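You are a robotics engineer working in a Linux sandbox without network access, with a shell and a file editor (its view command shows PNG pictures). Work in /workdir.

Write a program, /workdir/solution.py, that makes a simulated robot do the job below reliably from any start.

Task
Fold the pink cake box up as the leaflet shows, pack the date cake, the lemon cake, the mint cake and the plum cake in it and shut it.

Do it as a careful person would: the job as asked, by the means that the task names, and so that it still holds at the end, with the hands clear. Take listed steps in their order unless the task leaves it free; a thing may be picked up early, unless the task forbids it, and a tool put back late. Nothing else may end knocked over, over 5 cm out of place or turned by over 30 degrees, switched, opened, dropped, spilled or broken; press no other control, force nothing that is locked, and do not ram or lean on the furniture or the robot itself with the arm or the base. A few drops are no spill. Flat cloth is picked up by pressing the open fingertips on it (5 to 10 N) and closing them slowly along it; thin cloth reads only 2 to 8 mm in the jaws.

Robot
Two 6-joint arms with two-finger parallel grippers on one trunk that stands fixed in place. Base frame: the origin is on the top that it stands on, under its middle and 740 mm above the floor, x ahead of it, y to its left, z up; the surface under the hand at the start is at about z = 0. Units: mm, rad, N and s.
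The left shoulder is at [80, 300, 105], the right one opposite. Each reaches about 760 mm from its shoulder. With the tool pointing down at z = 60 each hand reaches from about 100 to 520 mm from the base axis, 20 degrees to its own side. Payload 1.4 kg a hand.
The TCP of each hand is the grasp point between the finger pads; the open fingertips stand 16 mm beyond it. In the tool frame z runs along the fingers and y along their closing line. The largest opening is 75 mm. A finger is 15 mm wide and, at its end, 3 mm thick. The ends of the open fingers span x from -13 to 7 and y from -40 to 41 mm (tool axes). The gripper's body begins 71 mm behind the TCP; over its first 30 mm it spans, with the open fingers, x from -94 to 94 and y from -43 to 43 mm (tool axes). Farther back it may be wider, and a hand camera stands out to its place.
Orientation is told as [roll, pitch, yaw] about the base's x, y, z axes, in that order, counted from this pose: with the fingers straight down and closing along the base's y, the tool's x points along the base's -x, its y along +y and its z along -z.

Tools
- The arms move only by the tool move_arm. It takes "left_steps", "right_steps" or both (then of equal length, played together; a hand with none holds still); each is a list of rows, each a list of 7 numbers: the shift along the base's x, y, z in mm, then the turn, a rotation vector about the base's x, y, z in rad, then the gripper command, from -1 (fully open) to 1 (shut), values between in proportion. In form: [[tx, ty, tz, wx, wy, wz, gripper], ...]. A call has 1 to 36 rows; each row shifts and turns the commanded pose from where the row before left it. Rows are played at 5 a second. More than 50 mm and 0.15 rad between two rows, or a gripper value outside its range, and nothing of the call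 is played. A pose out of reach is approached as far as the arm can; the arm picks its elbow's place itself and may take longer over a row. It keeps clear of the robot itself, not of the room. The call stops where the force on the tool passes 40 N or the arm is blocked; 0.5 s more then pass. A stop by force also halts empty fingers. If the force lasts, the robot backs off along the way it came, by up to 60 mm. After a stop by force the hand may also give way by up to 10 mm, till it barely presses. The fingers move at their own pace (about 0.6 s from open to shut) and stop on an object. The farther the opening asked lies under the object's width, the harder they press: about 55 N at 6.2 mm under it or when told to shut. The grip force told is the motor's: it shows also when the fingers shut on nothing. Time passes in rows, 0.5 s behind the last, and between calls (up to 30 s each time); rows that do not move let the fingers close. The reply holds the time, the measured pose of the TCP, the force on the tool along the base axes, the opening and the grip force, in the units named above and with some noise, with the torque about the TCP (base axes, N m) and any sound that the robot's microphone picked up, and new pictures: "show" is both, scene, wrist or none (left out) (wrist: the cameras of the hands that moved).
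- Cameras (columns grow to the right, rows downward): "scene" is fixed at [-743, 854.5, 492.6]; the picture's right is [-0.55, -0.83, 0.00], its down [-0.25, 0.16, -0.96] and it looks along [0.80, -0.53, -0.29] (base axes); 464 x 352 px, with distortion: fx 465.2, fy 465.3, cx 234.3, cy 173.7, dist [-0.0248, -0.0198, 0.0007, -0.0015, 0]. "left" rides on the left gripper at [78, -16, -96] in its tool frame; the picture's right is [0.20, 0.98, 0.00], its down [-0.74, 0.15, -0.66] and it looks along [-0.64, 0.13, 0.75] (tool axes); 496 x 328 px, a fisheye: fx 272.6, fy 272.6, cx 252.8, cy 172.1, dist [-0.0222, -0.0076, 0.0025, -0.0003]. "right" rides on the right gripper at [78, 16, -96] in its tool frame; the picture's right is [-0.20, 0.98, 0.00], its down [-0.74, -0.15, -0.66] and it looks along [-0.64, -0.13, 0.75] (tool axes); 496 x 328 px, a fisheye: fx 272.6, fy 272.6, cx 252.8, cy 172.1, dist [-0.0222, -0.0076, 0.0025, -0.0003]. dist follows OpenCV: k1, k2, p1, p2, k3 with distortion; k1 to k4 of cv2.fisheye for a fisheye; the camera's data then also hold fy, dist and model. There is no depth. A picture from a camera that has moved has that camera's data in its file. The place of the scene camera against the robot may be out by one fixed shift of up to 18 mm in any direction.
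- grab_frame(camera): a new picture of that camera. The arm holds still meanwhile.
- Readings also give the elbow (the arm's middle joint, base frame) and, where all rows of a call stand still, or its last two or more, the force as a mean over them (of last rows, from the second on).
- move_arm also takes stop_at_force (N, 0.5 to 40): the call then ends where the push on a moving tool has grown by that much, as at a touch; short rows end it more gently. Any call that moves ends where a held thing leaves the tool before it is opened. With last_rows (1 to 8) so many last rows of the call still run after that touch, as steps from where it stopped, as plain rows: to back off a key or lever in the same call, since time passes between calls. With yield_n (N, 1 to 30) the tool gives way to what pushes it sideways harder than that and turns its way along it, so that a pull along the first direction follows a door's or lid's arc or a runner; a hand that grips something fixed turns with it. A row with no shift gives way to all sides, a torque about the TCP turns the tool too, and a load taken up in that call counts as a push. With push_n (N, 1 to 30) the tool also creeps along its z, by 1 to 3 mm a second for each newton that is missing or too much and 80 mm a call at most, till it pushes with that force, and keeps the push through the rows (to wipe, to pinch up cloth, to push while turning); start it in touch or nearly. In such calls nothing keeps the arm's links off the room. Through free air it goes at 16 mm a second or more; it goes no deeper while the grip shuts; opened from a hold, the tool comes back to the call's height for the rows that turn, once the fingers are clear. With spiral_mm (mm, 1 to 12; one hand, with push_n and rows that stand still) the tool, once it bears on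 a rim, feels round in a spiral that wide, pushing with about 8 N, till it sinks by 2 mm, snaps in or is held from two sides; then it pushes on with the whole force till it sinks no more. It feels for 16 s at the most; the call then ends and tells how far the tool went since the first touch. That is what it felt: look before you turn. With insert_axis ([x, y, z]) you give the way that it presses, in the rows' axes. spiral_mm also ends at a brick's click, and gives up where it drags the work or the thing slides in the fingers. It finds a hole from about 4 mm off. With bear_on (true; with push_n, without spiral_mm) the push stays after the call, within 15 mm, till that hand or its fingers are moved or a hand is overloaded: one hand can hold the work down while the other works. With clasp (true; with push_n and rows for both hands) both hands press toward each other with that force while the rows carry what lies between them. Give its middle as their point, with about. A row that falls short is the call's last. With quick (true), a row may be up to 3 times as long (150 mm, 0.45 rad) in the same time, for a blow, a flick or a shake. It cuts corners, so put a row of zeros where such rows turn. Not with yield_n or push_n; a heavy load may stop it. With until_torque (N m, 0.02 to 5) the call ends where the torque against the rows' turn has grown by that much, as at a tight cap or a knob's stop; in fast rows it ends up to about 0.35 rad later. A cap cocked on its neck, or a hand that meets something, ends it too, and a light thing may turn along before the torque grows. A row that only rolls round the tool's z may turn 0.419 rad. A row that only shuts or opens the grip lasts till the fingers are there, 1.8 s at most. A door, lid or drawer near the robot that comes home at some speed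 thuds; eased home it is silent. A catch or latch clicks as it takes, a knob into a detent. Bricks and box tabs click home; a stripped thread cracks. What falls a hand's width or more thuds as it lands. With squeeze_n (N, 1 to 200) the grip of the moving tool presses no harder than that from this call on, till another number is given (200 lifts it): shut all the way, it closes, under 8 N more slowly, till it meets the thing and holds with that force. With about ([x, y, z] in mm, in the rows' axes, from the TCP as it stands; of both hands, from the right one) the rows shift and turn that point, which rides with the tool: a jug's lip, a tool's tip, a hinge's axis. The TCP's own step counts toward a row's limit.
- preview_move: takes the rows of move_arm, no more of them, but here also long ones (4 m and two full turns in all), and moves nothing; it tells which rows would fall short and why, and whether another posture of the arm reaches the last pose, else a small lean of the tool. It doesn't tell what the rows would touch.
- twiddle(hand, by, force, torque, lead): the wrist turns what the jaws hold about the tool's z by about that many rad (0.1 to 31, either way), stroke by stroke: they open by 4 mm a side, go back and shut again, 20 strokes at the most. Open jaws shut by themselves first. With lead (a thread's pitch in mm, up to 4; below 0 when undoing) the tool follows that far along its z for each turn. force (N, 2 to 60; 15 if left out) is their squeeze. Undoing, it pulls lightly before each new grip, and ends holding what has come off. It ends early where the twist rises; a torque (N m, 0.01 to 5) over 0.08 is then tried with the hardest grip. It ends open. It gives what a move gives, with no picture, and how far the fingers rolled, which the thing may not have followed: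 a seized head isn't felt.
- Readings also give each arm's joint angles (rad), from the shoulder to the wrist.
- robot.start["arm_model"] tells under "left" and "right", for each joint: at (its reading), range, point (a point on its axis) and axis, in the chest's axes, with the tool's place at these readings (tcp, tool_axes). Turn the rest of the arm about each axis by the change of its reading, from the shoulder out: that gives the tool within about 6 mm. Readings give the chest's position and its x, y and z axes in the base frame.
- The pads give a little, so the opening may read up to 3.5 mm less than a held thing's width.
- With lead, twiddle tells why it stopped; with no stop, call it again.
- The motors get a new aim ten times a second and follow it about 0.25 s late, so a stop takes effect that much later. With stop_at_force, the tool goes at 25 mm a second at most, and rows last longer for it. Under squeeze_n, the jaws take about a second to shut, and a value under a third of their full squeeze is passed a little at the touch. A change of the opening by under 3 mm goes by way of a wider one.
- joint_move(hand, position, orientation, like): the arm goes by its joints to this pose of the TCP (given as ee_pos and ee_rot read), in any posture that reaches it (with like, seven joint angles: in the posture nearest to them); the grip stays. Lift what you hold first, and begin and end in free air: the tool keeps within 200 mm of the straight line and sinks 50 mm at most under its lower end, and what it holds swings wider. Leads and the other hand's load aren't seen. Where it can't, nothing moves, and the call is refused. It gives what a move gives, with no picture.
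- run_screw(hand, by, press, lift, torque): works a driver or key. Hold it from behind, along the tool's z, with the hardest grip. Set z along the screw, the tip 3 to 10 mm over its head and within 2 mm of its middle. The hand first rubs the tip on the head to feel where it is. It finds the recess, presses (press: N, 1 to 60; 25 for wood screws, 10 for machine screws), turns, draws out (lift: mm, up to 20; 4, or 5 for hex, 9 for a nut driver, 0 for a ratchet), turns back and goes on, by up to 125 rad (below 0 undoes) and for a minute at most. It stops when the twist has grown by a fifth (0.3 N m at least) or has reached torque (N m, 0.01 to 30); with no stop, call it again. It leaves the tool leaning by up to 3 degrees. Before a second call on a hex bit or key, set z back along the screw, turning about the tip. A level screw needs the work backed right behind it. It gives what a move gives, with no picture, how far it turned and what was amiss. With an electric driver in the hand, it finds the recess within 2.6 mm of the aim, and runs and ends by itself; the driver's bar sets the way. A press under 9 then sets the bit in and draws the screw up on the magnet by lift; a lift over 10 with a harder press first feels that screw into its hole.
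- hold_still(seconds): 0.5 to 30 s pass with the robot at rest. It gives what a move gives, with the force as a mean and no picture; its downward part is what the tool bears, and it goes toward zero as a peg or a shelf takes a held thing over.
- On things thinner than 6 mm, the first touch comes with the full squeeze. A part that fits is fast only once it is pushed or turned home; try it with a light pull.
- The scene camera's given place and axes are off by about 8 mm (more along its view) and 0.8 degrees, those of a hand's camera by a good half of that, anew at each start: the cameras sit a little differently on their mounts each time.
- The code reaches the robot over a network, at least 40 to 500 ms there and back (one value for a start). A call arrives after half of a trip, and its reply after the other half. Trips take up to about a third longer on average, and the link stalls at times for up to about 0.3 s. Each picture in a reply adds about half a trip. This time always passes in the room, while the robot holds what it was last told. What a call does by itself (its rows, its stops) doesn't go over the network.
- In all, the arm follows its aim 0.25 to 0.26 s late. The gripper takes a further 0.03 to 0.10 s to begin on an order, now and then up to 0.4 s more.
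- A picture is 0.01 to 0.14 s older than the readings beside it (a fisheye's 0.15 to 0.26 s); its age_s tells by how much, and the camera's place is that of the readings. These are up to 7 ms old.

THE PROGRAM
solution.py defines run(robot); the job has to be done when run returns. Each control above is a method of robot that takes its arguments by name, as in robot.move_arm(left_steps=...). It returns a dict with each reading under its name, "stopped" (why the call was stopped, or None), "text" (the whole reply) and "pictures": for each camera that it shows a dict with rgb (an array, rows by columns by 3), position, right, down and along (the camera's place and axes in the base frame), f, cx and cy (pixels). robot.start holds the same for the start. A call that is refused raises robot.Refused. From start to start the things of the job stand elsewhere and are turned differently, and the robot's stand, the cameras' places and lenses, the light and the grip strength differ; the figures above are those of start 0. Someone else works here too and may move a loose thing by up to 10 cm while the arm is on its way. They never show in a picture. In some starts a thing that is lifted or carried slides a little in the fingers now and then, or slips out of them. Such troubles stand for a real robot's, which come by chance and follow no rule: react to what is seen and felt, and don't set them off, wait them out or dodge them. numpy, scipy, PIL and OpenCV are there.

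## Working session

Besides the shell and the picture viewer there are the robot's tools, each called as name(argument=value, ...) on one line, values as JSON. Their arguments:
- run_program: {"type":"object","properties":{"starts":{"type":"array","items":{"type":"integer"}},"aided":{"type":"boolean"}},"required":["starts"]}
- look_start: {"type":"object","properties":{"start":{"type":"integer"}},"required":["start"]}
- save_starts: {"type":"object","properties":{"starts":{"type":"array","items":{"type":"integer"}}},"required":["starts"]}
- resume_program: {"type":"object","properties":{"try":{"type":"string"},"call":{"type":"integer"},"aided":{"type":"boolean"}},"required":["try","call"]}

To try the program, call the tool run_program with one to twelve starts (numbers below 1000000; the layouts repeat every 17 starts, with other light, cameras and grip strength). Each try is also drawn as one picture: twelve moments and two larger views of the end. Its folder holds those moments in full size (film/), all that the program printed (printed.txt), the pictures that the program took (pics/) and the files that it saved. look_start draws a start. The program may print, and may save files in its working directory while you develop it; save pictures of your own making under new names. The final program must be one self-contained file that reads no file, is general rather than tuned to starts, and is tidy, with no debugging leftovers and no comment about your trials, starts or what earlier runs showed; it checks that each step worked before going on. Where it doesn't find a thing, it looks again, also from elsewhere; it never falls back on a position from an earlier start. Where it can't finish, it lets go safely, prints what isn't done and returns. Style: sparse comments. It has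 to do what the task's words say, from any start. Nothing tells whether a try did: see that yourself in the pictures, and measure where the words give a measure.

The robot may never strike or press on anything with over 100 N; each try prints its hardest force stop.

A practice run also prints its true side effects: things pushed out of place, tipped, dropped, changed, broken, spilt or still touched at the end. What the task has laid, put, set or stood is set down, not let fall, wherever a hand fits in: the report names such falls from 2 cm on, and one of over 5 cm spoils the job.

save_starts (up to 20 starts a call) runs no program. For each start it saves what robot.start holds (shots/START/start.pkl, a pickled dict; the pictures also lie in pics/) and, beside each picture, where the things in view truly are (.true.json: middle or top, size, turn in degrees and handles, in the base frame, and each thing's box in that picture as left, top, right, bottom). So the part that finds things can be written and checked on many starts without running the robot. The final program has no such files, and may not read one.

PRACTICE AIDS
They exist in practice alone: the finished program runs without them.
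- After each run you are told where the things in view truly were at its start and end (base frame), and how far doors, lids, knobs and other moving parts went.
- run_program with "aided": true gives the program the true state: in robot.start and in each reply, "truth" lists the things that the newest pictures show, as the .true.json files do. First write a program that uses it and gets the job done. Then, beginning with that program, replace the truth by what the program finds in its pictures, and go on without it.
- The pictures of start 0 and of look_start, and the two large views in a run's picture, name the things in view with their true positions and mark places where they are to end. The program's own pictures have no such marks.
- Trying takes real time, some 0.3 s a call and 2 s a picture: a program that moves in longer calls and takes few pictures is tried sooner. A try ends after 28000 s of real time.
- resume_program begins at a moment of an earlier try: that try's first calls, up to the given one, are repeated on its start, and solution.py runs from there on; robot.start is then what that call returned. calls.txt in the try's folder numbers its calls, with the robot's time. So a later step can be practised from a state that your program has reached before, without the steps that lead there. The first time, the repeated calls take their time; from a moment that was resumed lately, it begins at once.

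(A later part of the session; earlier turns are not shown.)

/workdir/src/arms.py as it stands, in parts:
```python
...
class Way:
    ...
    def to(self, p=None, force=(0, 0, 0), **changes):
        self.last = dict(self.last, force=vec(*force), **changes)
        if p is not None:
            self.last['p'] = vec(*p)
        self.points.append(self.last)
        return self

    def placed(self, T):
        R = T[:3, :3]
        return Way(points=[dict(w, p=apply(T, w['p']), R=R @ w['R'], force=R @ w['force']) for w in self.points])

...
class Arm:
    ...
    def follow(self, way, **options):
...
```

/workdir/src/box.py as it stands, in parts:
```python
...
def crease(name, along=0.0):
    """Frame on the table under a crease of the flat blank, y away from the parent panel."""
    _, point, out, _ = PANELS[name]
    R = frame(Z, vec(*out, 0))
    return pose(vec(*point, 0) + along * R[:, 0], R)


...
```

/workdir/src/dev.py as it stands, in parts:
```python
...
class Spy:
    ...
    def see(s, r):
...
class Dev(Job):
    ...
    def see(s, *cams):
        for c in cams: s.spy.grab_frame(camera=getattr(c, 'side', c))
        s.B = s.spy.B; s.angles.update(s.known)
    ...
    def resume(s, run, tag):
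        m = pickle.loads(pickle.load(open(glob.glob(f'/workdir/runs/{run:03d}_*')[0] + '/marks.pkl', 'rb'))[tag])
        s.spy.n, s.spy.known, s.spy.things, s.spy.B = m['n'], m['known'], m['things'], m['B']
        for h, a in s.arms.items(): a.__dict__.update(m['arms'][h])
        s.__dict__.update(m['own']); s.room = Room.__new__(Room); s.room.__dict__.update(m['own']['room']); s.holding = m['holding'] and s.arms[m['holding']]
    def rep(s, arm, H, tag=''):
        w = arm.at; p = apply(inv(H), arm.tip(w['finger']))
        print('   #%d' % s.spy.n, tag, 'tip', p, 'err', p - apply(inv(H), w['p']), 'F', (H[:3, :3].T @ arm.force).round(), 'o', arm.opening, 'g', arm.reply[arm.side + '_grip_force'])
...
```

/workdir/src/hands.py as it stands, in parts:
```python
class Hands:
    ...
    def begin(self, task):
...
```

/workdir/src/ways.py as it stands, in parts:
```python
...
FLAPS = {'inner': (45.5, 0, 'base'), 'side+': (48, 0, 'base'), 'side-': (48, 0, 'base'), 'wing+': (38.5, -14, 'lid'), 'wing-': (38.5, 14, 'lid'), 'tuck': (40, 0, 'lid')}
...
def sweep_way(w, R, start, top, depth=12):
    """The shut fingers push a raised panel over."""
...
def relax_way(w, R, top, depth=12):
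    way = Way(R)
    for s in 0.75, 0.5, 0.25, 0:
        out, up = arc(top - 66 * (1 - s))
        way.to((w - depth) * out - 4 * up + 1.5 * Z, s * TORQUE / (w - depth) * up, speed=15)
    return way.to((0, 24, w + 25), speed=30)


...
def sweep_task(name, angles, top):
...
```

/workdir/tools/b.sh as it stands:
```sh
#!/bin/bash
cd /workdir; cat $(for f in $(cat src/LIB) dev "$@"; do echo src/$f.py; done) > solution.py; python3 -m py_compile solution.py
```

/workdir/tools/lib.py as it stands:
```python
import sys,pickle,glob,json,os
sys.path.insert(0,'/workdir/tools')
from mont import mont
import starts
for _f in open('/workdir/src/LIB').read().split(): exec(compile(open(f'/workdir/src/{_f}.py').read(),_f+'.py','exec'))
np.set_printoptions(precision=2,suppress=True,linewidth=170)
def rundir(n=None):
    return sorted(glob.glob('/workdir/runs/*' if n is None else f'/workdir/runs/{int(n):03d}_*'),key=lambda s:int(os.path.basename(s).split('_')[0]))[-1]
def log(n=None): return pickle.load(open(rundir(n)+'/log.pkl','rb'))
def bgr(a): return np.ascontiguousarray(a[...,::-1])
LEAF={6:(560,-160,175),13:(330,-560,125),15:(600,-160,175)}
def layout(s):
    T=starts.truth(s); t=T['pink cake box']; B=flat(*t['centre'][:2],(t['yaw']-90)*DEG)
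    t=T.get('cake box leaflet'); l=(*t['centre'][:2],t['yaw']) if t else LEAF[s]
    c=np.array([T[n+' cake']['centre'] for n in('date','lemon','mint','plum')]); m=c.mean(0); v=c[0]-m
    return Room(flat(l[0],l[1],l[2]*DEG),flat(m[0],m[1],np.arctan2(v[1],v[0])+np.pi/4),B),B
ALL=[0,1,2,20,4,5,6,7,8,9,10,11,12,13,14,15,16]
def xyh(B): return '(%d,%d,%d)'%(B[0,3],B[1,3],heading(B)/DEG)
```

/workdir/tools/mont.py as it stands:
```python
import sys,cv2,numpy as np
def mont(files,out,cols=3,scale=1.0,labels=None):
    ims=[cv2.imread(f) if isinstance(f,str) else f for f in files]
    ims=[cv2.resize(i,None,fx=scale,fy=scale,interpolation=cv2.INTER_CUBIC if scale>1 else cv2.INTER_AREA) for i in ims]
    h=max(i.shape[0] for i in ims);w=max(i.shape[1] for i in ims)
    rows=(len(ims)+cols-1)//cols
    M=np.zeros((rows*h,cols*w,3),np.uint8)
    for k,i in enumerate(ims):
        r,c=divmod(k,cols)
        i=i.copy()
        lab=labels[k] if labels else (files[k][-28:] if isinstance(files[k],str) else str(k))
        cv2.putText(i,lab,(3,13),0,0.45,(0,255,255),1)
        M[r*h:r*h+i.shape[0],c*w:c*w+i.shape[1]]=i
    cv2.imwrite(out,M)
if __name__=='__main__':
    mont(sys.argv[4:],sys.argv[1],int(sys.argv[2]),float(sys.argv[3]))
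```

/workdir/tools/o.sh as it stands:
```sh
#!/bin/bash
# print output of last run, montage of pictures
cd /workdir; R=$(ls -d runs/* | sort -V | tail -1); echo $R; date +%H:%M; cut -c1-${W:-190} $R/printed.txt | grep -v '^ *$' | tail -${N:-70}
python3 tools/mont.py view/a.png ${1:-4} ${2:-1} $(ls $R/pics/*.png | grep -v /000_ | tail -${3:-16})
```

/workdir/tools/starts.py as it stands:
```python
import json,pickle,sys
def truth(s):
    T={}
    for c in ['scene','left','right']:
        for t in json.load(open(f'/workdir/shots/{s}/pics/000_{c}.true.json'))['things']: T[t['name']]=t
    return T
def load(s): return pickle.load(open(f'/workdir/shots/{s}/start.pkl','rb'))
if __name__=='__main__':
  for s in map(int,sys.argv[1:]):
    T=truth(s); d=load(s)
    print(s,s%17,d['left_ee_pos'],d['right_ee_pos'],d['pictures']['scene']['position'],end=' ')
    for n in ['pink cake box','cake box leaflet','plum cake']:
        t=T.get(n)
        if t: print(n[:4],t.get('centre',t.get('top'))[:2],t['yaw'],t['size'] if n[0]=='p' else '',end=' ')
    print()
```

View /workdir/view/a.png

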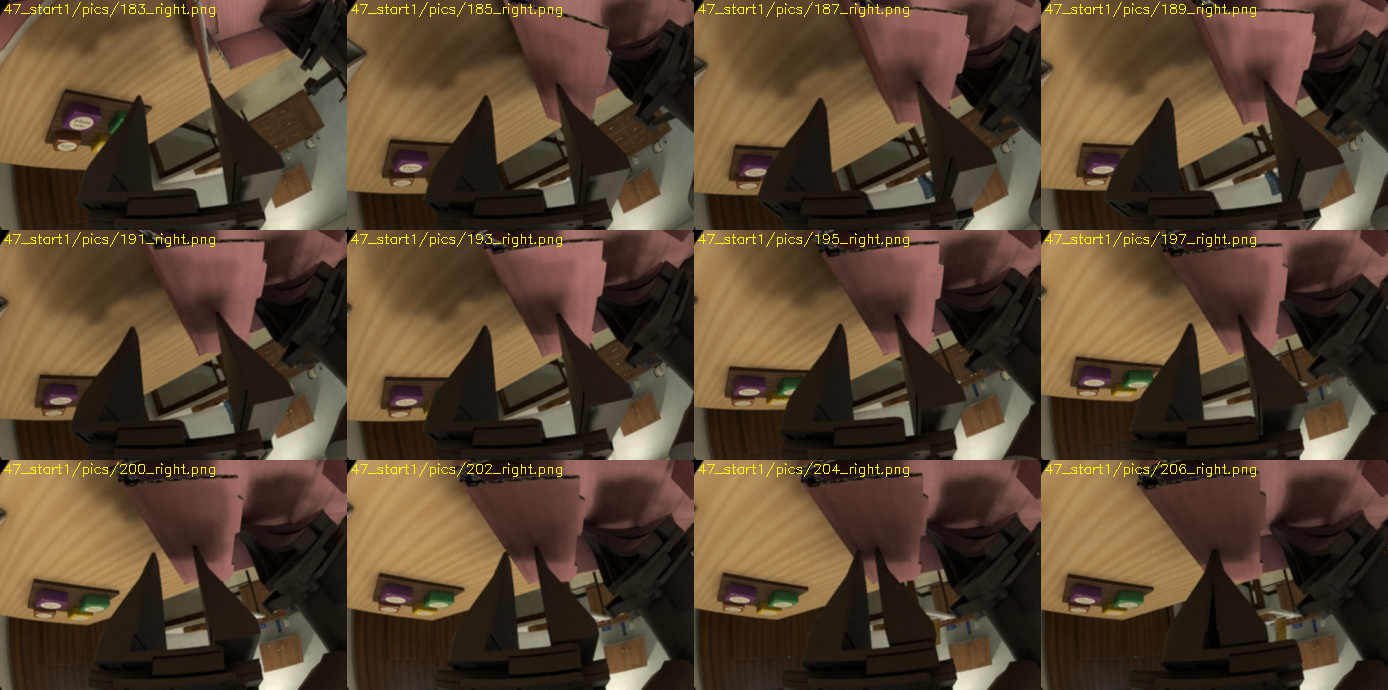

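```bash
cd /workdir && cat src/kin.py src/cam.py src/room.py
```

```text
import re
from itertools import product

import numpy as np
import cv2
from scipy import ndimage
from scipy.optimize import least_squares
from scipy.spatial import ConvexHull
from scipy.spatial.transform import Rotation

DEG = np.pi / 180
X, Y, Z = np.eye(3)
DOWN = np.diag([-1.0, 1.0, -1.0])
SIGN = {'left': 1, 'right': -1}
OTHER = {'left': 'right', 'right': 'left'}


def vec(*v):
    return np.array(v, float)


def unit(v):
    v = np.asarray(v, float)
    return v / np.linalg.norm(v)


def wrap(a):
    return (a + np.pi) % (2 * np.pi) - np.pi


def rot(v):
    return cv2.Rodrigues(np.asarray(v, float))[0]


def rotvec(R):
    return Rotation.from_matrix(R).as_rotvec()


def pose(p=(0, 0, 0), R=None):
    T = np.eye(4)
    T[:3, 3] = p
    if R is not None:
        T[:3, :3] = R
    return T


def inv(T):
    return pose(-T[:3, :3].T @ T[:3, 3], T[:3, :3].T)


def apply(T, p):
    return np.asarray(p, float) @ np.swapaxes(T[..., :3, :3], -1, -2) + (T[:3, 3] if T.ndim == 2 else T[..., None, :3, 3])


def turn_about(point, v):
    R = rot(v)
    return pose(point - R @ point, R)


def frame(z, y):
    z = unit(z)
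    y = unit(y - z * np.dot(y, z))
    return np.column_stack([np.cross(y, z), y, z])


def blend(A, B, s):
    R = rot(s * rotvec(B[:3, :3] @ A[:3, :3].T)) @ A[:3, :3]
    return pose(A[:3, 3] + s * (B[:3, 3] - A[:3, 3]), R)


def flat(x, y, yaw):
    T = np.tile(np.eye(4), np.shape(yaw) + (1, 1))
    T[..., 0, 0] = T[..., 1, 1] = np.cos(yaw)
    T[..., 0, 1], T[..., 1, 0], T[..., 0, 3], T[..., 1, 3] = -np.sin(yaw), np.sin(yaw), x, y
    return T


def heading(T):
    return np.arctan2(T[..., 1, 0], T[..., 0, 0])


def dot(a, b):
    return np.einsum('...i,...i', a, b)


def norm(a):
    return np.sqrt(dot(a, a))


Q_LO = vec(-2.58, -1.535, 0.30, -1.535, 0.035, -2.059)
Q_HI = vec(3.01, 2.059, 3.054, 1.535, 3.106, 2.059)
UPPER, FORE, FORE_RISE, WRIST, HAND, HAND_OFFSET = 264.0, 245.0, 60.0, 74.0, 166.3, 44.0
FOOT = {side: vec(60, 300 * s, 105) for side, s in SIGN.items()}
STIFFNESS = vec(80, 80, 80, 10, 10, 10) * 1000
FRICTION_LAG = vec(0.4, 0.65, 0.65, 0.45, 0.5, 0.45) * DEG


def forward(side, q):
    """Tool poses, joint points and joint axes for any array of joint angles."""
    s = SIGN[side]
    q = np.moveaxis(np.asarray(q, float), -1, 0)[..., None]
    out = np.cos(q[0]) * X - s * np.sin(q[0]) * Y
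    across = np.cos(q[0]) * Y + s * np.sin(q[0]) * X

    def link(angle):
        return np.sin(angle) * out + np.cos(angle) * Z

    fore, last = q[1] + q[2], q[1] + q[2] + q[3]
    shoulder = FOOT[side] + 20 * out
    elbow = shoulder + UPPER * link(q[1])
    wrist = elbow + FORE * link(fore) + FORE_RISE * link(fore - np.pi / 2)
    hand = wrist + WRIST * link(last)
    up = link(last - np.pi / 2)
    z = np.sin(q[4]) * link(last) - s * np.cos(q[4]) * across
    level = s * np.cos(q[4]) * link(last) + np.sin(q[4]) * across
    x = -np.cos(q[5]) * up - s * np.sin(q[5]) * level
    y = np.cos(q[5]) * level - s * np.sin(q[5]) * up
    T = np.zeros(z.shape[:-1] + (4, 4))
    T[..., :3, :] = np.stack([x, y, z, hand + HAND * z + HAND_OFFSET * x], -1)
    T[..., 3, 3] = 1
    return (T, np.stack([shoulder - 20 * out, shoulder, elbow, wrist, hand, hand], -2),
            np.stack([0 * z - s * Z, across, across, across, s * up, -s * z], -2))


def inverse(side, T):
    """Joint angles for tool poses and their least distance (rad) from a limit; negative if out of reach."""
    s = SIGN[side]
    x, y, z, p = np.moveaxis(T[..., :3, :], -1, 0)
    hand = p - HAND * z - HAND_OFFSET * x - FOOT[side]
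    az = np.arctan2(hand[..., 1], hand[..., 0])
    cos, sin = np.cos(az)[..., None], np.sin(az)[..., None]
    out, across = cos * X + sin * Y, cos * Y - sin * X
    pitch = np.pi / 2 - np.arctan2(dot(z, out), -z[..., 2])
    swing = np.arcsin(np.clip(dot(z, across), -1, 1))
    up = out * np.sin(pitch)[..., None] + Z * np.cos(pitch)[..., None]
    roll = np.arctan2(dot(y, up), -dot(x, up))
    r, h = dot(hand, out) - 20 - WRIST * np.cos(pitch), hand[..., 2] + WRIST * np.sin(pitch)
    fore, d = np.hypot(FORE, FORE_RISE), np.hypot(r, h)
    bend = np.arccos(np.clip((d * d - UPPER ** 2 - fore ** 2) / (2 * UPPER * fore), -1, 1))
    q2 = np.arctan2(r, h) - np.arctan2(fore * np.sin(bend), UPPER + fore * np.cos(bend))
    q3 = bend + np.arctan2(FORE_RISE, FORE)
    q = np.stack([-s * az, q2, q3, pitch - q2 - q3 + np.pi / 2, np.pi / 2 + s * swing, -s * roll], -1)
    return q, np.minimum(np.minimum(q - Q_LO, Q_HI - q).min(-1), (UPPER + fore - 1 - d) / 50)


def jacobian(side, q, point=None):
    T, points, axes = forward(side, q)
    point = T[..., :3, 3] if point is None else point
    return np.concatenate([np.cross(axes, point[..., None, :] - points), axes], -1)


def read_pose(reply, side):
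    return pose(reply[side + '_ee_pos'], Rotation.from_euler('xyz', reply[side + '_ee_rot']).as_matrix() @ DOWN)


def read_joints(reply, side):
    return np.delete(np.array(reply[side + '_joint angles'], float), 2)




class View:
    """One picture with its lens and the camera's place as read."""

    def __init__(self, pic):
        self.rgb = np.asarray(pic['rgb'])
        self.h, self.w = self.rgb.shape[:2]
        self.f = vec(pic['f'], pic.get('fy', pic['f']))
        self.c = vec(pic['cx'], pic['cy'])
        self.fisheye = pic.get('model') == 'fisheye'
        self.k = np.array(pic.get('dist', np.zeros(5)), float)
        u, _, vt = np.linalg.svd(np.column_stack([pic['right'], pic['down'], pic['along']]))
        self.T = pose(pic['position'], u @ vt)

    def _bend(self, x, y):
        k, r2 = self.k, x * x + y * y
        gain = 1 + r2 * (k[0] + r2 * (k[1] + r2 * k[4]))
        return (x * gain + 2 * k[2] * x * y + k[3] * (r2 + 2 * x * x),
                y * gain + k[2] * (r2 + 2 * y * y) + 2 * k[3] * x * y)

    def _gain(self, angle):
        k, a2 = self.k, angle * angle
        return 1 + a2 * (k[0] + a2 * (k[1] + a2 * (k[2] + a2 * k[3])))

    def pixels(self, p):
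        """Pixels of points given in the camera's frame; far outside the picture where unseen."""
        x, y, z = np.moveaxis(np.asarray(p, float), -1, 0)
        r = np.hypot(x, y) + 1e-9
        angle = np.arctan2(r, z)
        if self.fisheye:
            s = angle * self._gain(angle) / r
            uv = np.stack([x * s, y * s], -1)
        else:
            z = np.maximum(z, 1e-3)
            uv = np.stack(self._bend(x / z, y / z), -1)
        return np.where((angle < (1.5 if self.fisheye else 0.95))[..., None], uv * self.f + self.c, -1e4)

    def project(self, p, T=None):
        return self.pixels(apply(inv(self.T if T is None else T), p))

    def rays(self, uv):
        u, v = np.moveaxis((np.asarray(uv, float) - self.c) / self.f, -1, 0)
        if self.fisheye:
            angle = r = np.hypot(u, v) + 1e-9
            for _ in range(5):
                angle = r / self._gain(angle)
            return np.stack([u / r * np.sin(angle), v / r * np.sin(angle), np.cos(angle)], -1)
        x, y = u, v
        for _ in range(5):
            bx, by = self._bend(x, y)
            x, y = x + u - bx, y + v - by
        d = np.stack([x, y, np.ones_like(x)], -1)
        return d / np.linalg.norm(d, axis=-1, keepdims=True)

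    def on_level(self, uv, z, T=None):
        T = self.T if T is None else T
        d = self.rays(uv) @ T[:3, :3].T
        return T[:3, 3] + d * ((z - T[2, 3]) / np.minimum(d[..., 2:], -1e-3))

    def inside(self, uv, rim=2):
        return (uv[..., 0] > rim) & (uv[..., 0] < self.w - 1 - rim) & (uv[..., 1] > rim) & (uv[..., 1] < self.h - 1 - rim)


def sample(image, uv):
    grid = np.asarray(uv, np.float32)
    out = cv2.remap(image, grid.reshape(len(grid), -1, 2), None, cv2.INTER_LINEAR)
    return out.reshape(grid.shape[:-1] + image.shape[2:])


# Spheres that cover the hand (x, y, z, radius in the tool's frame; last column: which finger it rides on)
HAND_SPHERES = np.array(
    [(x, f * y, z, r, f) for f in (1, -1) for x, y, z, r in (
        (-3, 2, 11, 5), (-8, 3, -1, 10), (-4, 6, -20, 11), (-28, 5, -22, 12), (-4, 9, -44, 14), (-52, 7, -48, 15))]
    + [(x, y, -80, 26, 0) for x in (-12, -72) for y in (-22, 22)]
    + [(-44, 0, -125, 38, 0), (20, 0, -108, 12, 0), (48, 0, -102, 14, 0)], float)
ARM_RADII = vec(34, 34, 34, 46, 42, 32, 32, 42, 40, 38)
RADII = np.r_[HAND_SPHERES[:, 3], 19, ARM_RADII]
FINGERS = 12


def hand_spheres(T, opening, sign=0):
    local = np.vstack([HAND_SPHERES, (78, -16 * sign, -96, 0, 0)])
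    local = local[:, :3] + Y * local[:, 4:] * np.asarray(opening, float)[..., None, None] / 2
    return local @ np.swapaxes(T[..., :3, :3], -1, -2) + T[..., None, :3, 3]


def spheres(side, q, opening):
    """Middles of the spheres that cover an arm; the first FINGERS of them are the fingers."""
    T, points, axes = forward(side, q)
    _, shoulder, elbow, wrist, hand, _ = np.moveaxis(points, -2, 0)
    fore = (wrist - elbow) / np.hypot(FORE, FORE_RISE)
    knee = elbow + 60 * fore + 45 * np.cross(fore, axes[..., 1, :])
    links = ([shoulder + s * (elbow - shoulder) for s in (0.3, 0.52, 0.74, 1)] + [knee + s * (wrist - knee) for s in (0, 0.35, 0.65, 1)]
             + [hand, hand + 55 * SIGN[side] * axes[..., 4, :]])
    return np.concatenate([hand_spheres(T, opening, SIGN[side]), np.stack(links, -2)], -2)


def from_segment(p, a, b):
    s = np.clip(dot(p - a, b - a) / dot(b - a, b - a), 0, 1)
    return norm(p - a - s[..., None] * (b - a))


def from_block(p, low, high):
    d = np.maximum(low - p, p - high)
    return norm(np.maximum(d, 0)) + np.minimum(d.max(-1), 0)


def from_stand(p):
    """Distance from the mast and the arms' feet."""
    parts = [from_segment(p, vec(0, 0, 0), vec(0, 0, 45)) - 46, from_segment(p, vec(0, 0, 60), vec(-230, 0, 700)) - 26]
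    return np.min(parts + [from_segment(p, foot * (1, 1, 0), foot) - 46 for foot in FOOT.values()], 0)


def from_body(p):
    """Distance from the zone round the stand that the robot keeps its hands out of."""
    p = np.stack([p[..., 0], np.abs(p[..., 1]), p[..., 2]], -1)
    return np.min([from_segment(p, vec(0, 0, 0), vec(0, 0, 45)) - 54, from_segment(p, vec(0, 0, 60), vec(-230, 0, 700)) - 36,
                   from_segment(p, vec(60, 300, 0), vec(60, 300, 100)) - 71, from_block(p, vec(-140, 195, 0), vec(94, 405, 43)) - 8], 0)


LEAFLET = vec(210, 96.5, 265)
RIDGE = 48.0


def from_leaflet(p, T):
    x, y, z = np.moveaxis(apply(inv(T), p), -1, 0)
    section, ridge = np.stack([y, z], -1), vec(RIDGE, LEAFLET[2] + 15)
    d = np.minimum(*(from_segment(section, vec(s * LEAFLET[1], 0), ridge) for s in (1, -1)))
    d = np.where(z < np.interp(y, [-LEAFLET[1], RIDGE, LEAFLET[1]], [0, ridge[1], 0]), -d, d)
    d = np.stack([d, np.abs(x) - LEAFLET[0]], -1)
    return norm(np.maximum(d, 0)) + np.minimum(d.max(-1), 0)


def from_panels(p, angles, names):
    """Distance of points in the box's frame from the named panels."""
    frames = panel_frames(angles)
    d = np.full(p.shape[:-1], np.inf)
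    for name in names:
        outline = np.array(PANELS[name][3])
        d = np.minimum(d, from_block(apply(inv(frames[name]), p), vec(*outline.min(0), 0), vec(*outline.max(0), CARD)))
    return d


def between_arms(a, b):
    return (norm(a[..., :, None, :] - b[..., None, :, :]) - RADII[:, None] - RADII).min((-1, -2))


BOARD = vec(85, 85, 31)
CORNERS = np.array([(1, 1, 0), (-1, 1, 0), (-1, -1, 0), (1, -1, 0)], float)


class Room:
    """What stands on the table. The table itself is taken to reach only as far as things stand on it."""

    def __init__(self, leaflet, board, blank):
        self.leaflet, self.board = leaflet, board
        feet = [foot + 55 * CORNERS for foot in (*FOOT.values(), 0 * X)]
        ground = [apply(leaflet, CORNERS * LEAFLET), apply(board, CORNERS * BOARD), apply(blank, CORNERS * (140, 128, 0)), *feet]
        self.edges = ConvexHull(np.vstack(ground)[:, :2]).equations

    def beyond(self, p):
        return (p[..., :2] @ self.edges[:, :2].T + self.edges[:, 2]).max(-1)

    def from_board(self, p):
        return from_block(apply(inv(self.board), p), -BOARD, BOARD)

    def for_arm(self, P, busy=True):
        """Least clearance of an arm's spheres; busy fingers may touch the table and the board."""
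        d = np.minimum(from_leaflet(P, self.leaflet) - 8, 150 - self.beyond(P))
        d[..., :-10] = np.minimum(d[..., :-10], from_body(P[..., :-10, :]))
        d[..., -7:] = np.minimum(d[..., -7:], from_stand(P[..., -7:, :]))
        low = np.minimum(P[..., 2], self.from_board(P))
        if busy:
            low[..., :FINGERS] = np.inf
        return (np.minimum(d, low) - RADII).min(-1)

    def for_box(self, B, points):
        """Least clearance of the box; flat card slides under the stand and may overhang a little."""
        p = apply(B, points)
        d = np.minimum(np.minimum(from_leaflet(p, self.leaflet) - 4, self.from_board(p)), 70 - self.beyond(p))
        return np.minimum(d, np.where(points[:, 2] > 5, from_stand(p), np.inf)).min(-1)
```

```bash
cd /workdir && cat src/plan.py; N=60 W=170 tools/o.sh
```

```text
class Task:
    """A piece of work on the box: ways for the working hand to choose from, and spots where the other may hold it down."""

    def __init__(self, ways, states, spots=None, press=(0, 0, -12), spot_costs=0.0):
        self.ways, self.states, self.spots, self.press, self.spot_costs = ways, states, spots, vec(*press), spot_costs
        self.points = np.unique(np.vstack([rim_points(angles) for angles in states]), axis=0)


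def ease(room, side, T, openings, forces):
    """How well (mm) an arm gets through rows of poses while it exerts the forces; its spheres, as they stand and as commanded."""
    q, reach = inverse(side, T)
    margin, P = 200 * reach.min(-1), np.zeros(T.shape[:-2] + (2, len(RADII), 3))
    ok = margin > 0
    if ok.any():
        q, T = q[ok], T[ok]
        tips = T[..., :3, 3] + T[..., :3, :3] @ TIP
        bend = dot(jacobian(side, q, tips)[..., :3], np.broadcast_to(forces, ok.shape + tips.shape[1:])[ok][..., None, :]) / STIFFNESS
        real, commanded = spheres(side, q, openings), spheres(side, q + bend, openings)
        P[ok] = np.stack([real, commanded], -3)
        spare = np.minimum(q + bend - Q_LO, Q_HI - q - bend).min(-1)
        margin[ok] = np.min([200 * reach[ok], 200 * spare + 15, 300 * (0.44 - np.hypot(bend[..., 1:4].sum(-1), bend[..., 4])),
                             room.for_arm(real), (from_body(commanded[..., :-10, :]) - RADII[:-10]).min(-1) + 5,
                             np.where(tips[..., 2] < 10, 25 - room.beyond(tips), np.inf)], (0, -1))
    return margin, P


def way_ease(room, side, B, way):
    keys = way.keys()
    forces = np.array([w['force'] for w in keys.points])
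    return ease(room, side, B[..., None, :, :] @ keys.poses(), keys.openings(), forces @ np.swapaxes(B[..., :3, :3], -1, -2))


def pointing(side, p, tilt, sway=0, roll=0):
    """Tool poses with the fingertip at points p, tilted away from the arm's foot and swayed sideways (degrees)."""
    out = p - FOOT[side]
    R = rot(-tilt * DEG * Y) @ rot(sway * DEG * X) @ rot(roll * DEG * Z) @ DOWN
    T = flat(p[..., 0], p[..., 1], np.arctan2(out[..., 1], out[..., 0])) @ pose(-R @ TIP, R)
    T[..., 2, 3] += p[..., 2]
    return T


HOLDS = [(tilt, sway, roll) for tilt in (14, 27, 38, 0, -12) for sway in (0, 20, -20) for roll in (0, 80, -80)]
ENOUGH = 25.0


def best_hold(room, side, B, task, other):
    """The best pose in which an arm holds the box down beside the other arm's spheres."""
    T = np.concatenate([pointing(side, apply(B, task.spots), *hold) for hold in HOLDS])
    above = pose(60 * Z) @ T
    margin, P = ease(room, side, np.stack([T, above], 1), 0, vec(B[:3, :3] @ task.press, 0 * Z))
    ok = margin > 0
    if not ok.any():
        return margin.max(), None
    T, P, margin = T[ok], P[ok, 0], margin[ok]
    margin = np.minimum(margin, between_arms(P[:, None], other).min((-1, -2)))
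    local = apply(inv(B), P[:, 0])
    for angles in task.states:
        margin = np.minimum(margin, (from_panels(local, angles, raised_panels(angles)) - RADII).min(-1) + 8)
    awkward = np.concatenate([np.full(len(task.spots), abs(tilt - 14) / 12 + abs(sway) / 10 + abs(roll) / 50) + task.spot_costs
                              for tilt, sway, roll in HOLDS])[ok]
    best = np.argmax(np.minimum(margin, ENOUGH) - awkward)
    return margin[best], T[best]


def options(room, B, task):
    """For each place of the box, the scores of all (side, way) pairs."""
    clear = room.for_box(B, task.points) + 8
    scores = np.full((len(B), 2, len(task.ways)), -np.inf)
    for i, side in enumerate(SIGN):
        limit = clear
        if task.spots is not None:
            far = norm((apply(B, task.spots) - FOOT[OTHER[side]])[..., :2])
            limit = np.minimum(clear, np.minimum(610 - far, far - 140).max(-1))
        ok = limit > 0
        for k, way in enumerate(task.ways):
            scores[ok, i, k] = np.minimum(np.minimum(way_ease(room, side, B[ok], way)[0], limit[ok]), ENOUGH) - way.cost
    return scores


class Plan:
    def __init__(self, score=-np.inf, B=None, side=None, way=None, hold=None):
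        self.score, self.B, self.side, self.way, self.hold = score, B, side, way, hold


def plan_at(room, B, task, scores=None, floor=-10.0, tries=8):
    scores = options(room, B[None], task)[0] if scores is None else scores
    best = Plan()
    for index in np.argsort(-scores, None)[:tries]:
        score, side, way = scores.flat[index], list(SIGN)[index // len(task.ways)], task.ways[index % len(task.ways)]
        if score <= max(best.score, floor, -way.cost):
            continue
        hold = None
        if task.spots is not None:
            margin, hold = best_hold(room, OTHER[side], B, task, way_ease(room, side, B[None], way)[1][0])
            score = min(score, margin - way.cost) if margin > 0 else -np.inf
        if score > best.score:
            best = Plan(score, B, side, way, hold)
    return best


def places_near(B, rng, turning, n=6000):
    """Other places for the box, the nearest first, and the effort to get there."""
    shift = rng.normal(size=(n, 3)) * (1, 1, 0.006 * turning) * rng.uniform(15, 130, (n, 1))
    effort = norm(shift[:, :2]) + 200 * np.abs(shift[:, 2])
    shift, pivot = shift[np.argsort(effort)], pose(-80 * X)
    return B @ pivot @ flat(*shift.T) @ inv(pivot), np.sort(effort)


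def plan_elsewhere(room, B, task, rng, angles):
    places, effort = places_near(B, rng, max(angles['side+'], angles['side-']) > 55)
    ok = room.for_box(places, task.points) > 0
    places, toll = places[ok], effort[ok] / 25
    best, worth = Plan(), -np.inf
    for i in range(0, len(places), 120):
        if worth > ENOUGH - 3 - toll[i]:
            break
        scores = options(room, places[i:i + 120], task)
        hopes = scores.max((1, 2)) - toll[i:i + 120]
        for k in np.argsort(-hopes)[:5]:
            if hopes[k] > worth and plan_slide(room, B, places[i + k], angles).way:
                plan = plan_at(room, places[i + k], task, scores[k], worth + toll[i + k], 3)
                if plan.score - toll[i + k] > worth:
                    best, worth = plan, plan.score - toll[i + k]
    return best


def slide_path(B0, B1, spot):
    a, b, turn = apply(B0, spot), apply(B1, spot), wrap(heading(B1) - heading(B0))
    s = np.linspace(0, 1, int(norm(b - a) / 25 + abs(turn) / 0.12) + 2)
    return flat(*(a + s[:, None] * (b - a)).T[:2], heading(B0) + s * turn) @ pose(-spot * (1, 1, 0))


DRAG = 10.0


def drag_holds(B, side, angles):
    """Tool poses in the box's frame from which it can be slid: jaws on a raised side, or else fingertips on a flat panel."""
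    grips = [pose(crease(name, along)[:3, 3] + 27 * Z, crease(name)[:3, :3] @ lean(t, flip, pitch)) @ pose(-TIP)
             for name in ('side+', 'side-') if angles[name] > 55
             for along, (t, pitch), flip in product((0, -35, 35), ((4, 0), (4, -20), (4, 20), (4, -38)), (0, 1))]
    if grips:
        return np.array(grips), True
    spots = apply(B, [(x, y, CARD) for x in (40, 0, -40, -180, -216, -255) for y in (0, 35, -35)])
    return inv(B) @ np.concatenate([pointing(side, spots, tilt) for tilt in (14, 27, 0)]), False


def plan_slide(room, B0, B1, angles):
    """An arm and its way to slide the box from one place to another."""
    path, best = slide_path(B0, B1, -40 * X), Plan()
    clear = room.for_box(path, rim_points(angles))
    if clear.min() < min(clear[0], 4) - 2:
        return best
    for side in SIGN:
        local, gripped = drag_holds(path[len(path) // 2], side, angles)
        T = np.concatenate([path @ local[:, None], pose(60 * Z) @ path[[0, -1]] @ local[:, None]], 1)
        margin, P = ease(room, side, T, 50, -DRAG * Z * (not gripped))
        others = [name for name in raised_panels(angles) if not (gripped and ('side' in name or 'ear' in name and angles[name] < 20))]
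        margin = np.minimum(margin, (from_panels(apply(inv(B0), P[:, 0, 0]), angles, others) - RADII).min(-1) + 4)
        scores = np.minimum(margin, ENOUGH) - 10 * (1 + local[:, 2, 2])
        k = scores.argmax()
        if margin[k] > 3 and scores[k] > best.score:
            tips = T[k, :-2, :3, 3] + T[k, :-2, :3, :3] @ TIP
            way = Way(T[k, 0, :3, :3], 50).to(tips[0] + 60 * Z).to(tips[0] + 15 * Z)
            if gripped:
                way.to(tips[0], speed=10).to(opening=12).to(opening=3, shut=True).to().to()
                for tip, R in zip(tips, T[k, :, :3, :3]):
                    way.to(tip + 2 * Z, R=R, speed=12)
                way.to(tips[-1]).to().to(opening=50, shut=False).to()
            else:
                pull = 0.6 * DRAG * unit(tips[-1] - tips[0])
                way.to(tips[0], -DRAG * Z, speed=6)
                for tip, R in zip(tips[1:], T[k, 1:, :3, :3]):
                    way.to(tip, pull - DRAG * Z, R=R, speed=12)
                way.to(force=pull - DRAG * Z).to(force=-DRAG * Z).to()
            best = Plan(scores[k], B1, side, way.to(tips[-1] + 60 * Z, speed=30))
    return best


def find_route(clearance, start, goal, rng):
    """Postures that lead from start to goal in straight joint moves, as clear of things as can be."""
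    def judge(routes):
        s = np.linspace(0, 1, 11)[:, None]
        q = routes[:, :-1, None] + s * (routes[:, 1:, None] - routes[:, :-1, None])
        q = q.reshape(len(routes), -1, 6)
        away = [norm((q - end) * JOINT_SWEEP) for end in (start, goal)]
        need = np.minimum(np.minimum(ends[0] + 0.12 * away[0], ends[1] + 0.12 * away[1]) - 3, ENOUGH)
        return np.maximum(need - clearance(q), 0).max(-1), norm(np.diff(routes, axis=1) * JOINT_SWEEP).sum(-1)

    ends = clearance(np.array([start, goal]))
    best = np.linspace(start, goal, 5)
    lack = judge(best[None])[0][0]
    if lack <= 0:
        return [goal], 0
    for spread in 0.25, 0.6, 0.9, 0.4, 0.25, 0.15, 0.08, 0.05:
        noise = rng.normal(size=(70, 5, 6)) * rng.uniform(0, 1, (70, 5, 1)) + rng.normal(size=(70, 1, 6))
        noise[0] = noise[:, 0] = noise[:, -1] = 0
        routes = best + noise * spread * rng.uniform(0.2, 1, (70, 1, 1)) * (0.5, 0.8, 0.8, 0.8, 0.4, 0.5)
        routes[:, 1:-1] = np.clip(routes[:, 1:-1], ROUTE_LO, ROUTE_HI)
        lacks, lengths = judge(routes)
        k = np.argmin(60 * lacks + lengths)
        best, lack = routes[k], lacks[k]
    return list(best[1:]), lack


JOINT_SWEEP = vec(350, 350, 350, 220, 160, 70)
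ROUTE_LO, ROUTE_HI = vec(-2.4, -0.9, 0.55, -0.6, 0.6, -2.0), vec(2.4, 1.6, 2.9, 1.5, 2.55, 2.0)
runs/047_start1
00:17
   #0 truth box (284,117,-6), bear+:52, bear-:92, side+:70, side-:70, top:21, fear+:71, front:24, fear-:80
plan (284,117,-6) left (0, -15) 24 hold [-165.   -47.5    3. ] [ 0.   0.2 -1. ]
   #127  tip [  2.7 -10.2  79. ] err [2.7 3.8 1.4] F [-4. -5. -1.] o 2.0 g 59.8
   #128 truth box (284,117,-6) tilt 2, inner:-1, front:90, fear+:94, back:2, fear-:94, side+:68
   #130  tip [ 0.1 26.7 56.5] err [ 0.1  3.8 -0.9] F [ 1.  2. -4.] o 2.0 g 60.3
   #131 truth inner:14, top:65, front:42, fear+:71, fear-:80, back:-0
   #133  tip [ -1.9  32.  112.9] err [-1.9  0.2 -1.9] F [1. 4. 2.] o 50.0 g 0.0
   #134 truth inner:1, top:36, front:49
MARK crimped 135 {'fear+': 71, 'front': 49, 'top': 36, 'side+': 68, 'fear-': 80, 'bear+': 52, 'side-': 70, 'bear-': 92}
slide (254,127,-20) left None 25 
   #139 truth box (253,123,-20), side+:74, front:45
plan (253,123,-20) right (1, -30) 23 hold [11.3 51.5  3. ] [ 0.4 -0.2 -0.9]
   #144 truth box (254,123,-20)
MARK roll 144 {'fear+': 72, 'front': 45, 'top': 36, 'side+': 74, 'fear-': 80, 'bear+': 52, 'side-': 70, 'bear-': 92}
   #145  tip [ 1.6 -7.6 79.4] err [ 1.6 -2.  -4. ] F [ 2. -3. -2.] o 50.0 g 0.1
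   #146 truth side+:69, top:42, front:84, fear-:92, fear+:92
   #147  tip [  1.6 -27.7  76. ] err [ 1.6 -1.5 -1. ] F [ 2. -4. -2.] o 70.7 g 0.1
   #148 truth side+:72, top:48, inner:4, front:96, fear-:114, fear+:114, side-:73
   #149  tip [  1.7 -31.4  72.2] err [1.7 5.3 6.3] F [-0. -3. -5.] o 70.7 g 0.0
   #150 truth side+:74, top:54, inner:6, fear-:120, fear+:120, side-:74
   #151  tip [  1.4 -31.3  68.9] err [ 1.4  8.4 13.6] F [-4. -4. -9.] o 60.5 g 0.1
   #152 truth side+:75, top:57, inner:7, fear-:122, fear+:122, side-:75
   #153  tip [  0.9 -31.8  67.2] err [ 0.9  8.1 21.8] F [ -4.  -6. -17.] o 51.4 g 0.1
   #154 truth top:60, side+:77, fear-:124, fear+:124, side-:77
   #155  tip [  0.3 -31.8  66.4] err [ 0.3  4.5 29.7] F [ -6.  -4. -15.] o 38.4 g 0.0
   #156 truth box (255,123,-20), top:62, fear-:125, fear+:125, side-:78
   #157  tip [  0.1 -31.8  65.9] err [ 0.1 -0.6 35.4] F [ -5.  -3. -17.] o 33.4 g 0.0
   #158 truth top:64
   #159  tip [ -0.5 -31.3  65.5] err [-0.5 -6.3 40.4] F [ -7.  -3. -19.] o 27.4 g 0.1
   #160 truth box (255,124,-20), top:65
   #161  tip [ -1.4 -30.3  64.8] err [ -1.4 -12.7  43.3] F [ -7.   0. -18.] o 19.4 g 0.6
   #162 truth side+:80, top:67, side-:80
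   #163  tip [ -2.7 -24.1  63.8] err [ -2.7 -15.1  47.8] F [ -8.   4. -19.] o 10.7 g 1.9
   #164 truth side+:81, top:69, side-:81
   #165  tip [ -4.4 -20.   63.3] err [ -4.4 -11.   47.3] F [ -7.   3. -18.] o 0.0 g 46.4
   #166 truth side+:82, top:76, front:90, fear-:124, fear+:123, side-:82
MARK rolled 166 {'fear+': 123, 'front': 90, 'top': 76, 'inner': 8, 'side+': 82, 'fear-': 124, 'bear+': 52, 'side-': 82, 'bear-': 92}
```

```bash
cd /workdir && python3 - <<'E'
exec(open('tools/lib.py').read())
L=log(47)
for r in L[::-1]:
    if r.get('truth'):
        for t in r['truth']: print({k:v for k,v in t.items() if k not in('box',)})
        break
E
cat > src/t1.py <<'E'

def main(d):
    d.resume(42, 'sides')
    name, top = 'side+', 140
    w, middle, _ = FLAPS[name]
    arm, R = d.begin(sweep_task(name, d.angles, top))
    H = d.B @ crease(name, middle)
    for n in 0, 1, 2:
        arm.follow(sweep_way(w, R, d.angles[name], top).placed(H))
        for i in range(n): d.robot.hold_still(seconds=30)
        d.rep(arm, H); d.see(arm)
        arm.follow(relax_way(w, R, top).placed(H))
        d.see(arm)
    for i in range(2):
        d.robot.hold_still(seconds=30); d.see(arm); print(d.known)
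E
tools/b.sh t1; ls runs | tail -8
```

```text
{'name': 'pink cake box', 'centre': [255.0, 124.0, 2.0], 'size': [163.0, 173.0, 3.0], 'yaw': 70.0, 'tilt': 0, 'foot_top_z': [0.0, 3.0]}
{'name': 'date cake', 'centre': [675.0, 112.0, 20.0], 'size': [52.0, 52.0, 22.0], 'yaw': 104.0, 'tilt': 0, 'foot_top_z': [9.0, 31.0]}
{'name': 'pink cake box inside', 'top': [253.0, 124.0, 3.0], 'size': [136.0, 136.0], 'yaw': 70.0}
{'name': 'lemon cake', 'centre': [659.0, 200.0, 20.0], 'size': [52.0, 52.0, 22.0], 'yaw': 100.0, 'tilt': 0, 'foot_top_z': [9.0, 31.0]}
{'name': 'mint cake', 'centre': [571.0, 185.0, 20.0], 'size': [52.0, 52.0, 22.0], 'yaw': 104.0, 'tilt': 0, 'foot_top_z': [9.0, 31.0]}
{'name': 'plum cake', 'centre': [586.0, 96.0, 20.0], 'size': [52.0, 52.0, 22.0], 'yaw': 92.0, 'tilt': 0, 'foot_top_z': [9.0, 31.0]}
{'name': 'pink cake box inner wall', 'centre': [308.0, 104.0, 54.0], 'handles': [[293.0, 110.0, 56.0]], 'moves': 'turns', 'axis': [-0.34, -0.94, 0.0], 'pivot': [330.0, 96.0, 51.0], 'now': 7.6, 'shut_open': [90.0, 0.0]}
{'name': 'pink cake box right side', 'centre': [284.0, 203.0, 25.0], 'moves': 'turns', 'axis': [0.94, -0.34, 0.0], 'pivot': [283.0, 200.0, 1.0], 'now': 82.3, 'shut_open': [90.0, 0.0]}
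{'name': 'pink cake box wall top', 'centre': [333.0, 95.0, 50.0], 'moves': 'turns', 'axis': [-0.34, -0.94, 0.0], 'pivot': [336.0, 94.0, 50.0], 'now': 75.6, 'shut_open': [90.0, 0.0]}
{'name': 'pink cake box front wall', 'centre': [336.0, 94.0, 26.0], 'moves': 'turns', 'axis': [-0.34, -0.94, 0.0], 'pivot': [336.0, 94.0, 2.0], 'now': 90.1, 'shut_open': [90.0, 0.0]}
{'name': 'pink cake box left front ear', 'centre': [297.0, 44.0, 29.0], 'handles': [[292.0, 67.0, 22.0]], 'moves': 'turns', 'axis': [-0.05, -0.13, 0.99], 'pivot': [304.0, 15.0, 26.0], 'now': 123.8, 'shut_open': [90.0, 0.0]}
{'name': 'pink cake box right front ear', 'centre': [339.0, 157.0, 29.0], 'handles': [[321.0, 143.0, 27.0]], 'moves': 'turns', 'axis': [-0.05, -0.13, -0.99], 'pivot': [362.0, 175.0, 26.0], 'now': 122.6, 'shut_open': [90.0, 0.0]}
{'name': 'pink cake box right back ear', 'centre': [183.0, 218.0, 28.0], 'handles': [[166.0, 207.0, 26.0]], 'moves': 'turns', 'axis': [0.05, 0.13, 0.99], 'pivot': [206.0, 232.0, 26.0], 'now': 52.2, 'shut_open': [90.0, 0.0]}
{'name': 'pink cake box left side', 'centre': [226.0, 44.0, 25.0], 'moves': 'turns', 'axis': [-0.94, 0.34, 0.0], 'pivot': [227.0, 47.0, 2.0], 'now': 82.0, 'shut_open': [90.0, 0.0]}
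{'name': 'pink cake box back wall', 'centre': [151.0, 162.0, 2.0], 'moves': 'turns', 'axis': [0.34, 0.94, 0.0], 'pivot': [174.0, 154.0, 1.0], 'now': 0.1, 'shut_open': [90.0, 0.0]}
{'name': 'pink cake box left back ear', 'centre': [158.0, 98.0, 29.0], 'handles': [[166.0, 118.0, 22.0]], 'moves': 'turns', 'axis': [0.05, 0.13, -0.99], 'pivot': [148.0, 73.0, 26.0], 'now': 92.0, 'shut_open': [90.0, 0.0]}
040_start1
041_start1
042_start1
043_start1
044_start1
045_start1
046_start1
047_start1
```

resume_program(try="042", call=54, aided=true)

```text
refused: try: one of 036_start1, 037_start1, 038_start1, 039_start1, 040_start1, 041_start1, 042_start1, 043_start1, 044_start1, 045_start1, 046_start1, 047_start1
```

resume_program(try="042_start1", call=54, aided=true)

```text
start 1: the program ran to its end; ended at 369 s after 25 calls; force stops 0; side effects: cake box is still touched; picture: runs/048_start1/film.png
truly, at the start (base frame, mm): pink cake box middle [316.0, 192.0, 2.0], turned 103.0 degrees; date cake middle [674.0, 112.0, 20.0], turned 104.0 degrees; pink cake box inside top [314.0, 192.0, 3.0], turned 103.0 degrees; lemon cake middle [659.0, 201.0, 20.0], turned 100.0 degrees; mint cake middle [570.0, 185.0, 20.0], turned 104.0 degrees; plum cake middle [585.0, 97.0, 20.0], turned 92.0 degrees; pink cake box right front ear middle [402.0, 320.0, 2.0], turned to -0.0 degrees (shut 90.0, open 0.0); pink cake box front wall middle [424.0, 217.0, 2.0], turned to -0.0 degrees (shut 90.0, open 0.0); pink cake box wall top middle [451.0, 223.0, 2.0], turned to -0.0 degrees (shut 90.0, open 0.0); pink cake box inner wall middle [477.0, 230.0, 2.0], turned to 0.0 degrees (shut 90.0, open 0.0); pink cake box right side middle [292.0, 295.0, 2.0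], turned to 0.0 degrees (shut 90.0, open 0.0); pink cake box left front ear middle [449.0, 115.0, 2.0], turned to -0.0 degrees (shut 90.0, open 0.0); pink cake box right back ear middle [185.0, 270.0, 2.0], turned to 0.0 degrees (shut 90.0, open 0.0); pink cake box left side middle [340.0, 89.0, 2.0], turned to 0.0 degrees (shut 90.0, open 0.0); cake box leaflet middle [601.0, -169.0, 133.0], turned 166.0 degrees; pink cake box back wall middle [208.0, 167.0, 2.0], turned to -0.0 degrees (shut 90.0, open 0.0)
truly, at the end (base frame, mm): pink cake box middle [291.0, 149.0, 2.0], turned 103.0 degrees; date cake middle [674.0, 112.0, 20.0], turned 104.0 degrees; pink cake box inside top [289.0, 149.0, 3.0], turned 103.0 degrees; lemon cake middle [659.0, 201.0, 20.0], turned 100.0 degrees; mint cake middle [570.0, 185.0, 20.0], turned 104.0 degrees; plum cake middle [585.0, 97.0, 20.0], turned 92.0 degrees; pink cake box left side middle [310.0, 64.0, 25.0], turned to 76.8 degrees (shut 90.0, open 0.0); pink cake box right side middle [272.0, 231.0, 26.0], turned to 84.7 degrees (shut 90.0, open 0.0); pink cake box back wall middle [183.0, 125.0, 2.0], turned to 0.1 degrees (shut 90.0, open 0.0); pink cake box left back ear middle [202.0, 40.0, 25.0], turned to -0.0 degrees (shut 90.0, open 0.0); pink cake box front wall middle [399.0, 174.0, 2.0], turned to 0.0 degrees (shut 90.0, open 0.0); pink cake box right back ear middle [164.0, 209.0, 25.0], turned to -5.1 degrees (shut 90.0, open 0.0); pink cake box right front ear middle [381.0, 258.0, 25.0], turned to -5.2 degrees (shut 90.0, open 0.0); pink cake box left front ear middle [419.0, 89.0, 25.0], turned to -0.1 degrees (shut 90.0, open 0.0); pink cake box wall top middle [426.0, 180.0, 2.0], turned to -0.0 degrees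 (shut 90.0, open 0.0); pink cake box inner wall middle [452.0, 185.0, 2.0], turned to -0.0 degrees (shut 90.0, open 0.0)
truly, parts that move: pink cake box right front ear turns from 90 (shut) to 0 (open) degrees: -0 at the start, -16.9 to -0 on the way, -5.2 at the end; pink cake box front wall turns from 90 (shut) to 0 (open) degrees: -0 at the start, -0 to 0.2 on the way, 0 at the end; pink cake box wall top turns from 90 (shut) to 0 (open) degrees: -0 at the start, -0 to -0 on the way, -0 at the end; pink cake box inner wall turns from 90 (shut) to 0 (open) degrees: 0 at the start, 0 to 0 on the way, -0 at the end; pink cake box right side turns from 90 (shut) to 0 (open) degrees: 0 at the start, 0 to 142.1 on the way, 84.7 at the end; pink cake box left front ear turns from 90 (shut) to 0 (open) degrees: -0 at the start, -0.1 to -0 on the way, -0.1 at the end; pink cake box right back ear turns from 90 (shut) to 0 (open) degrees: 0 at the start, -16.8 to 0 on the way, -5.1 at the end; pink cake box left side turns from 90 (shut) to 0 (open) degrees: 0 at the start, 0 to 77 on the way, 76.8 at the end
```

```bash
cd /workdir && N=60 W=170 tools/o.sh
```

```text
runs/048_start1
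00:23
   #0 truth box (288,150,13), side-:77, side+:73
plan (288,150,13) left (array([ 0. , -0.3, -1. ]), array([-0. , -1. ,  0.3])) 25 hold [-10.1   0.    3. ] [ 0.2  0.4 -0.9]
   #60 truth box (289,149,13)
   #61  tip [  1.2 -25.1  29.7] err [ 1.2 -0.1  2. ] F [ 0. -5. -8.] o 0.0 g 46.1
   #62 truth side+:139, bear+:-9, fear+:-9
   #64 truth side+:78, bear+:-0, fear+:-0
   #66  tip [  2.1 -24.9  29.4] err [2.1 0.2 1.7] F [ 1. -6. -6.] o 0.0 g 46.3
   #67 truth box (290,149,13), side+:142, fear+:-15, bear+:-15
   #69 truth side+:84, bear+:-2, fear+:-2
   #72  tip [  0.3 -23.9  28. ] err [0.3 1.1 0.3] F [ 0. -5. -6.] o 0.0 g 46.2
   #73 truth side+:142, bear+:-17, fear+:-17
   #75 truth side+:85, bear+:-5, fear+:-5
   #77 truth box (291,149,13)
{'fear+': -5.2, 'front': 0.0, 'top': -0.0, 'inner': -0.0, 'side+': 84.7, 'fear-': -0.1, 'bear+': -5.2, 'side-': 76.9, 'back': 0.1, 'lid': -0.1, 'bear-': -0.0}
{'fear+': -5.2, 'front': 0.0, 'top': -0.0, 'inner': -0.0, 'side+': 84.7, 'fear-': -0.1, 'bear+': -5.1, 'side-': 76.8, 'back': 0.1, 'lid': -0.1, 'bear-': -0.0}
```

```bash
cd /workdir && cat > src/t1.py <<'E'

def main(d):
    d.resume(42, 'sides')
    name, top = 'side+', 160
    w, middle, _ = FLAPS[name]
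    arm, R = d.begin(sweep_task(name, d.angles, top))
    H = d.B @ crease(name, middle)
    for top, k in (150, 1), (160, 1.2), (160, 1.6):
        way = sweep_way(w, R, d.angles[name], top)
        arm.follow(way.to(force=k * way.last['force']).placed(H))
        d.robot.hold_still(seconds=10)
        d.rep(arm, H); d.see(arm)
        arm.follow(relax_way(w, R, top).placed(H))
        d.see(arm)
E
tools/b.sh t1
```

```text
(no output)
```

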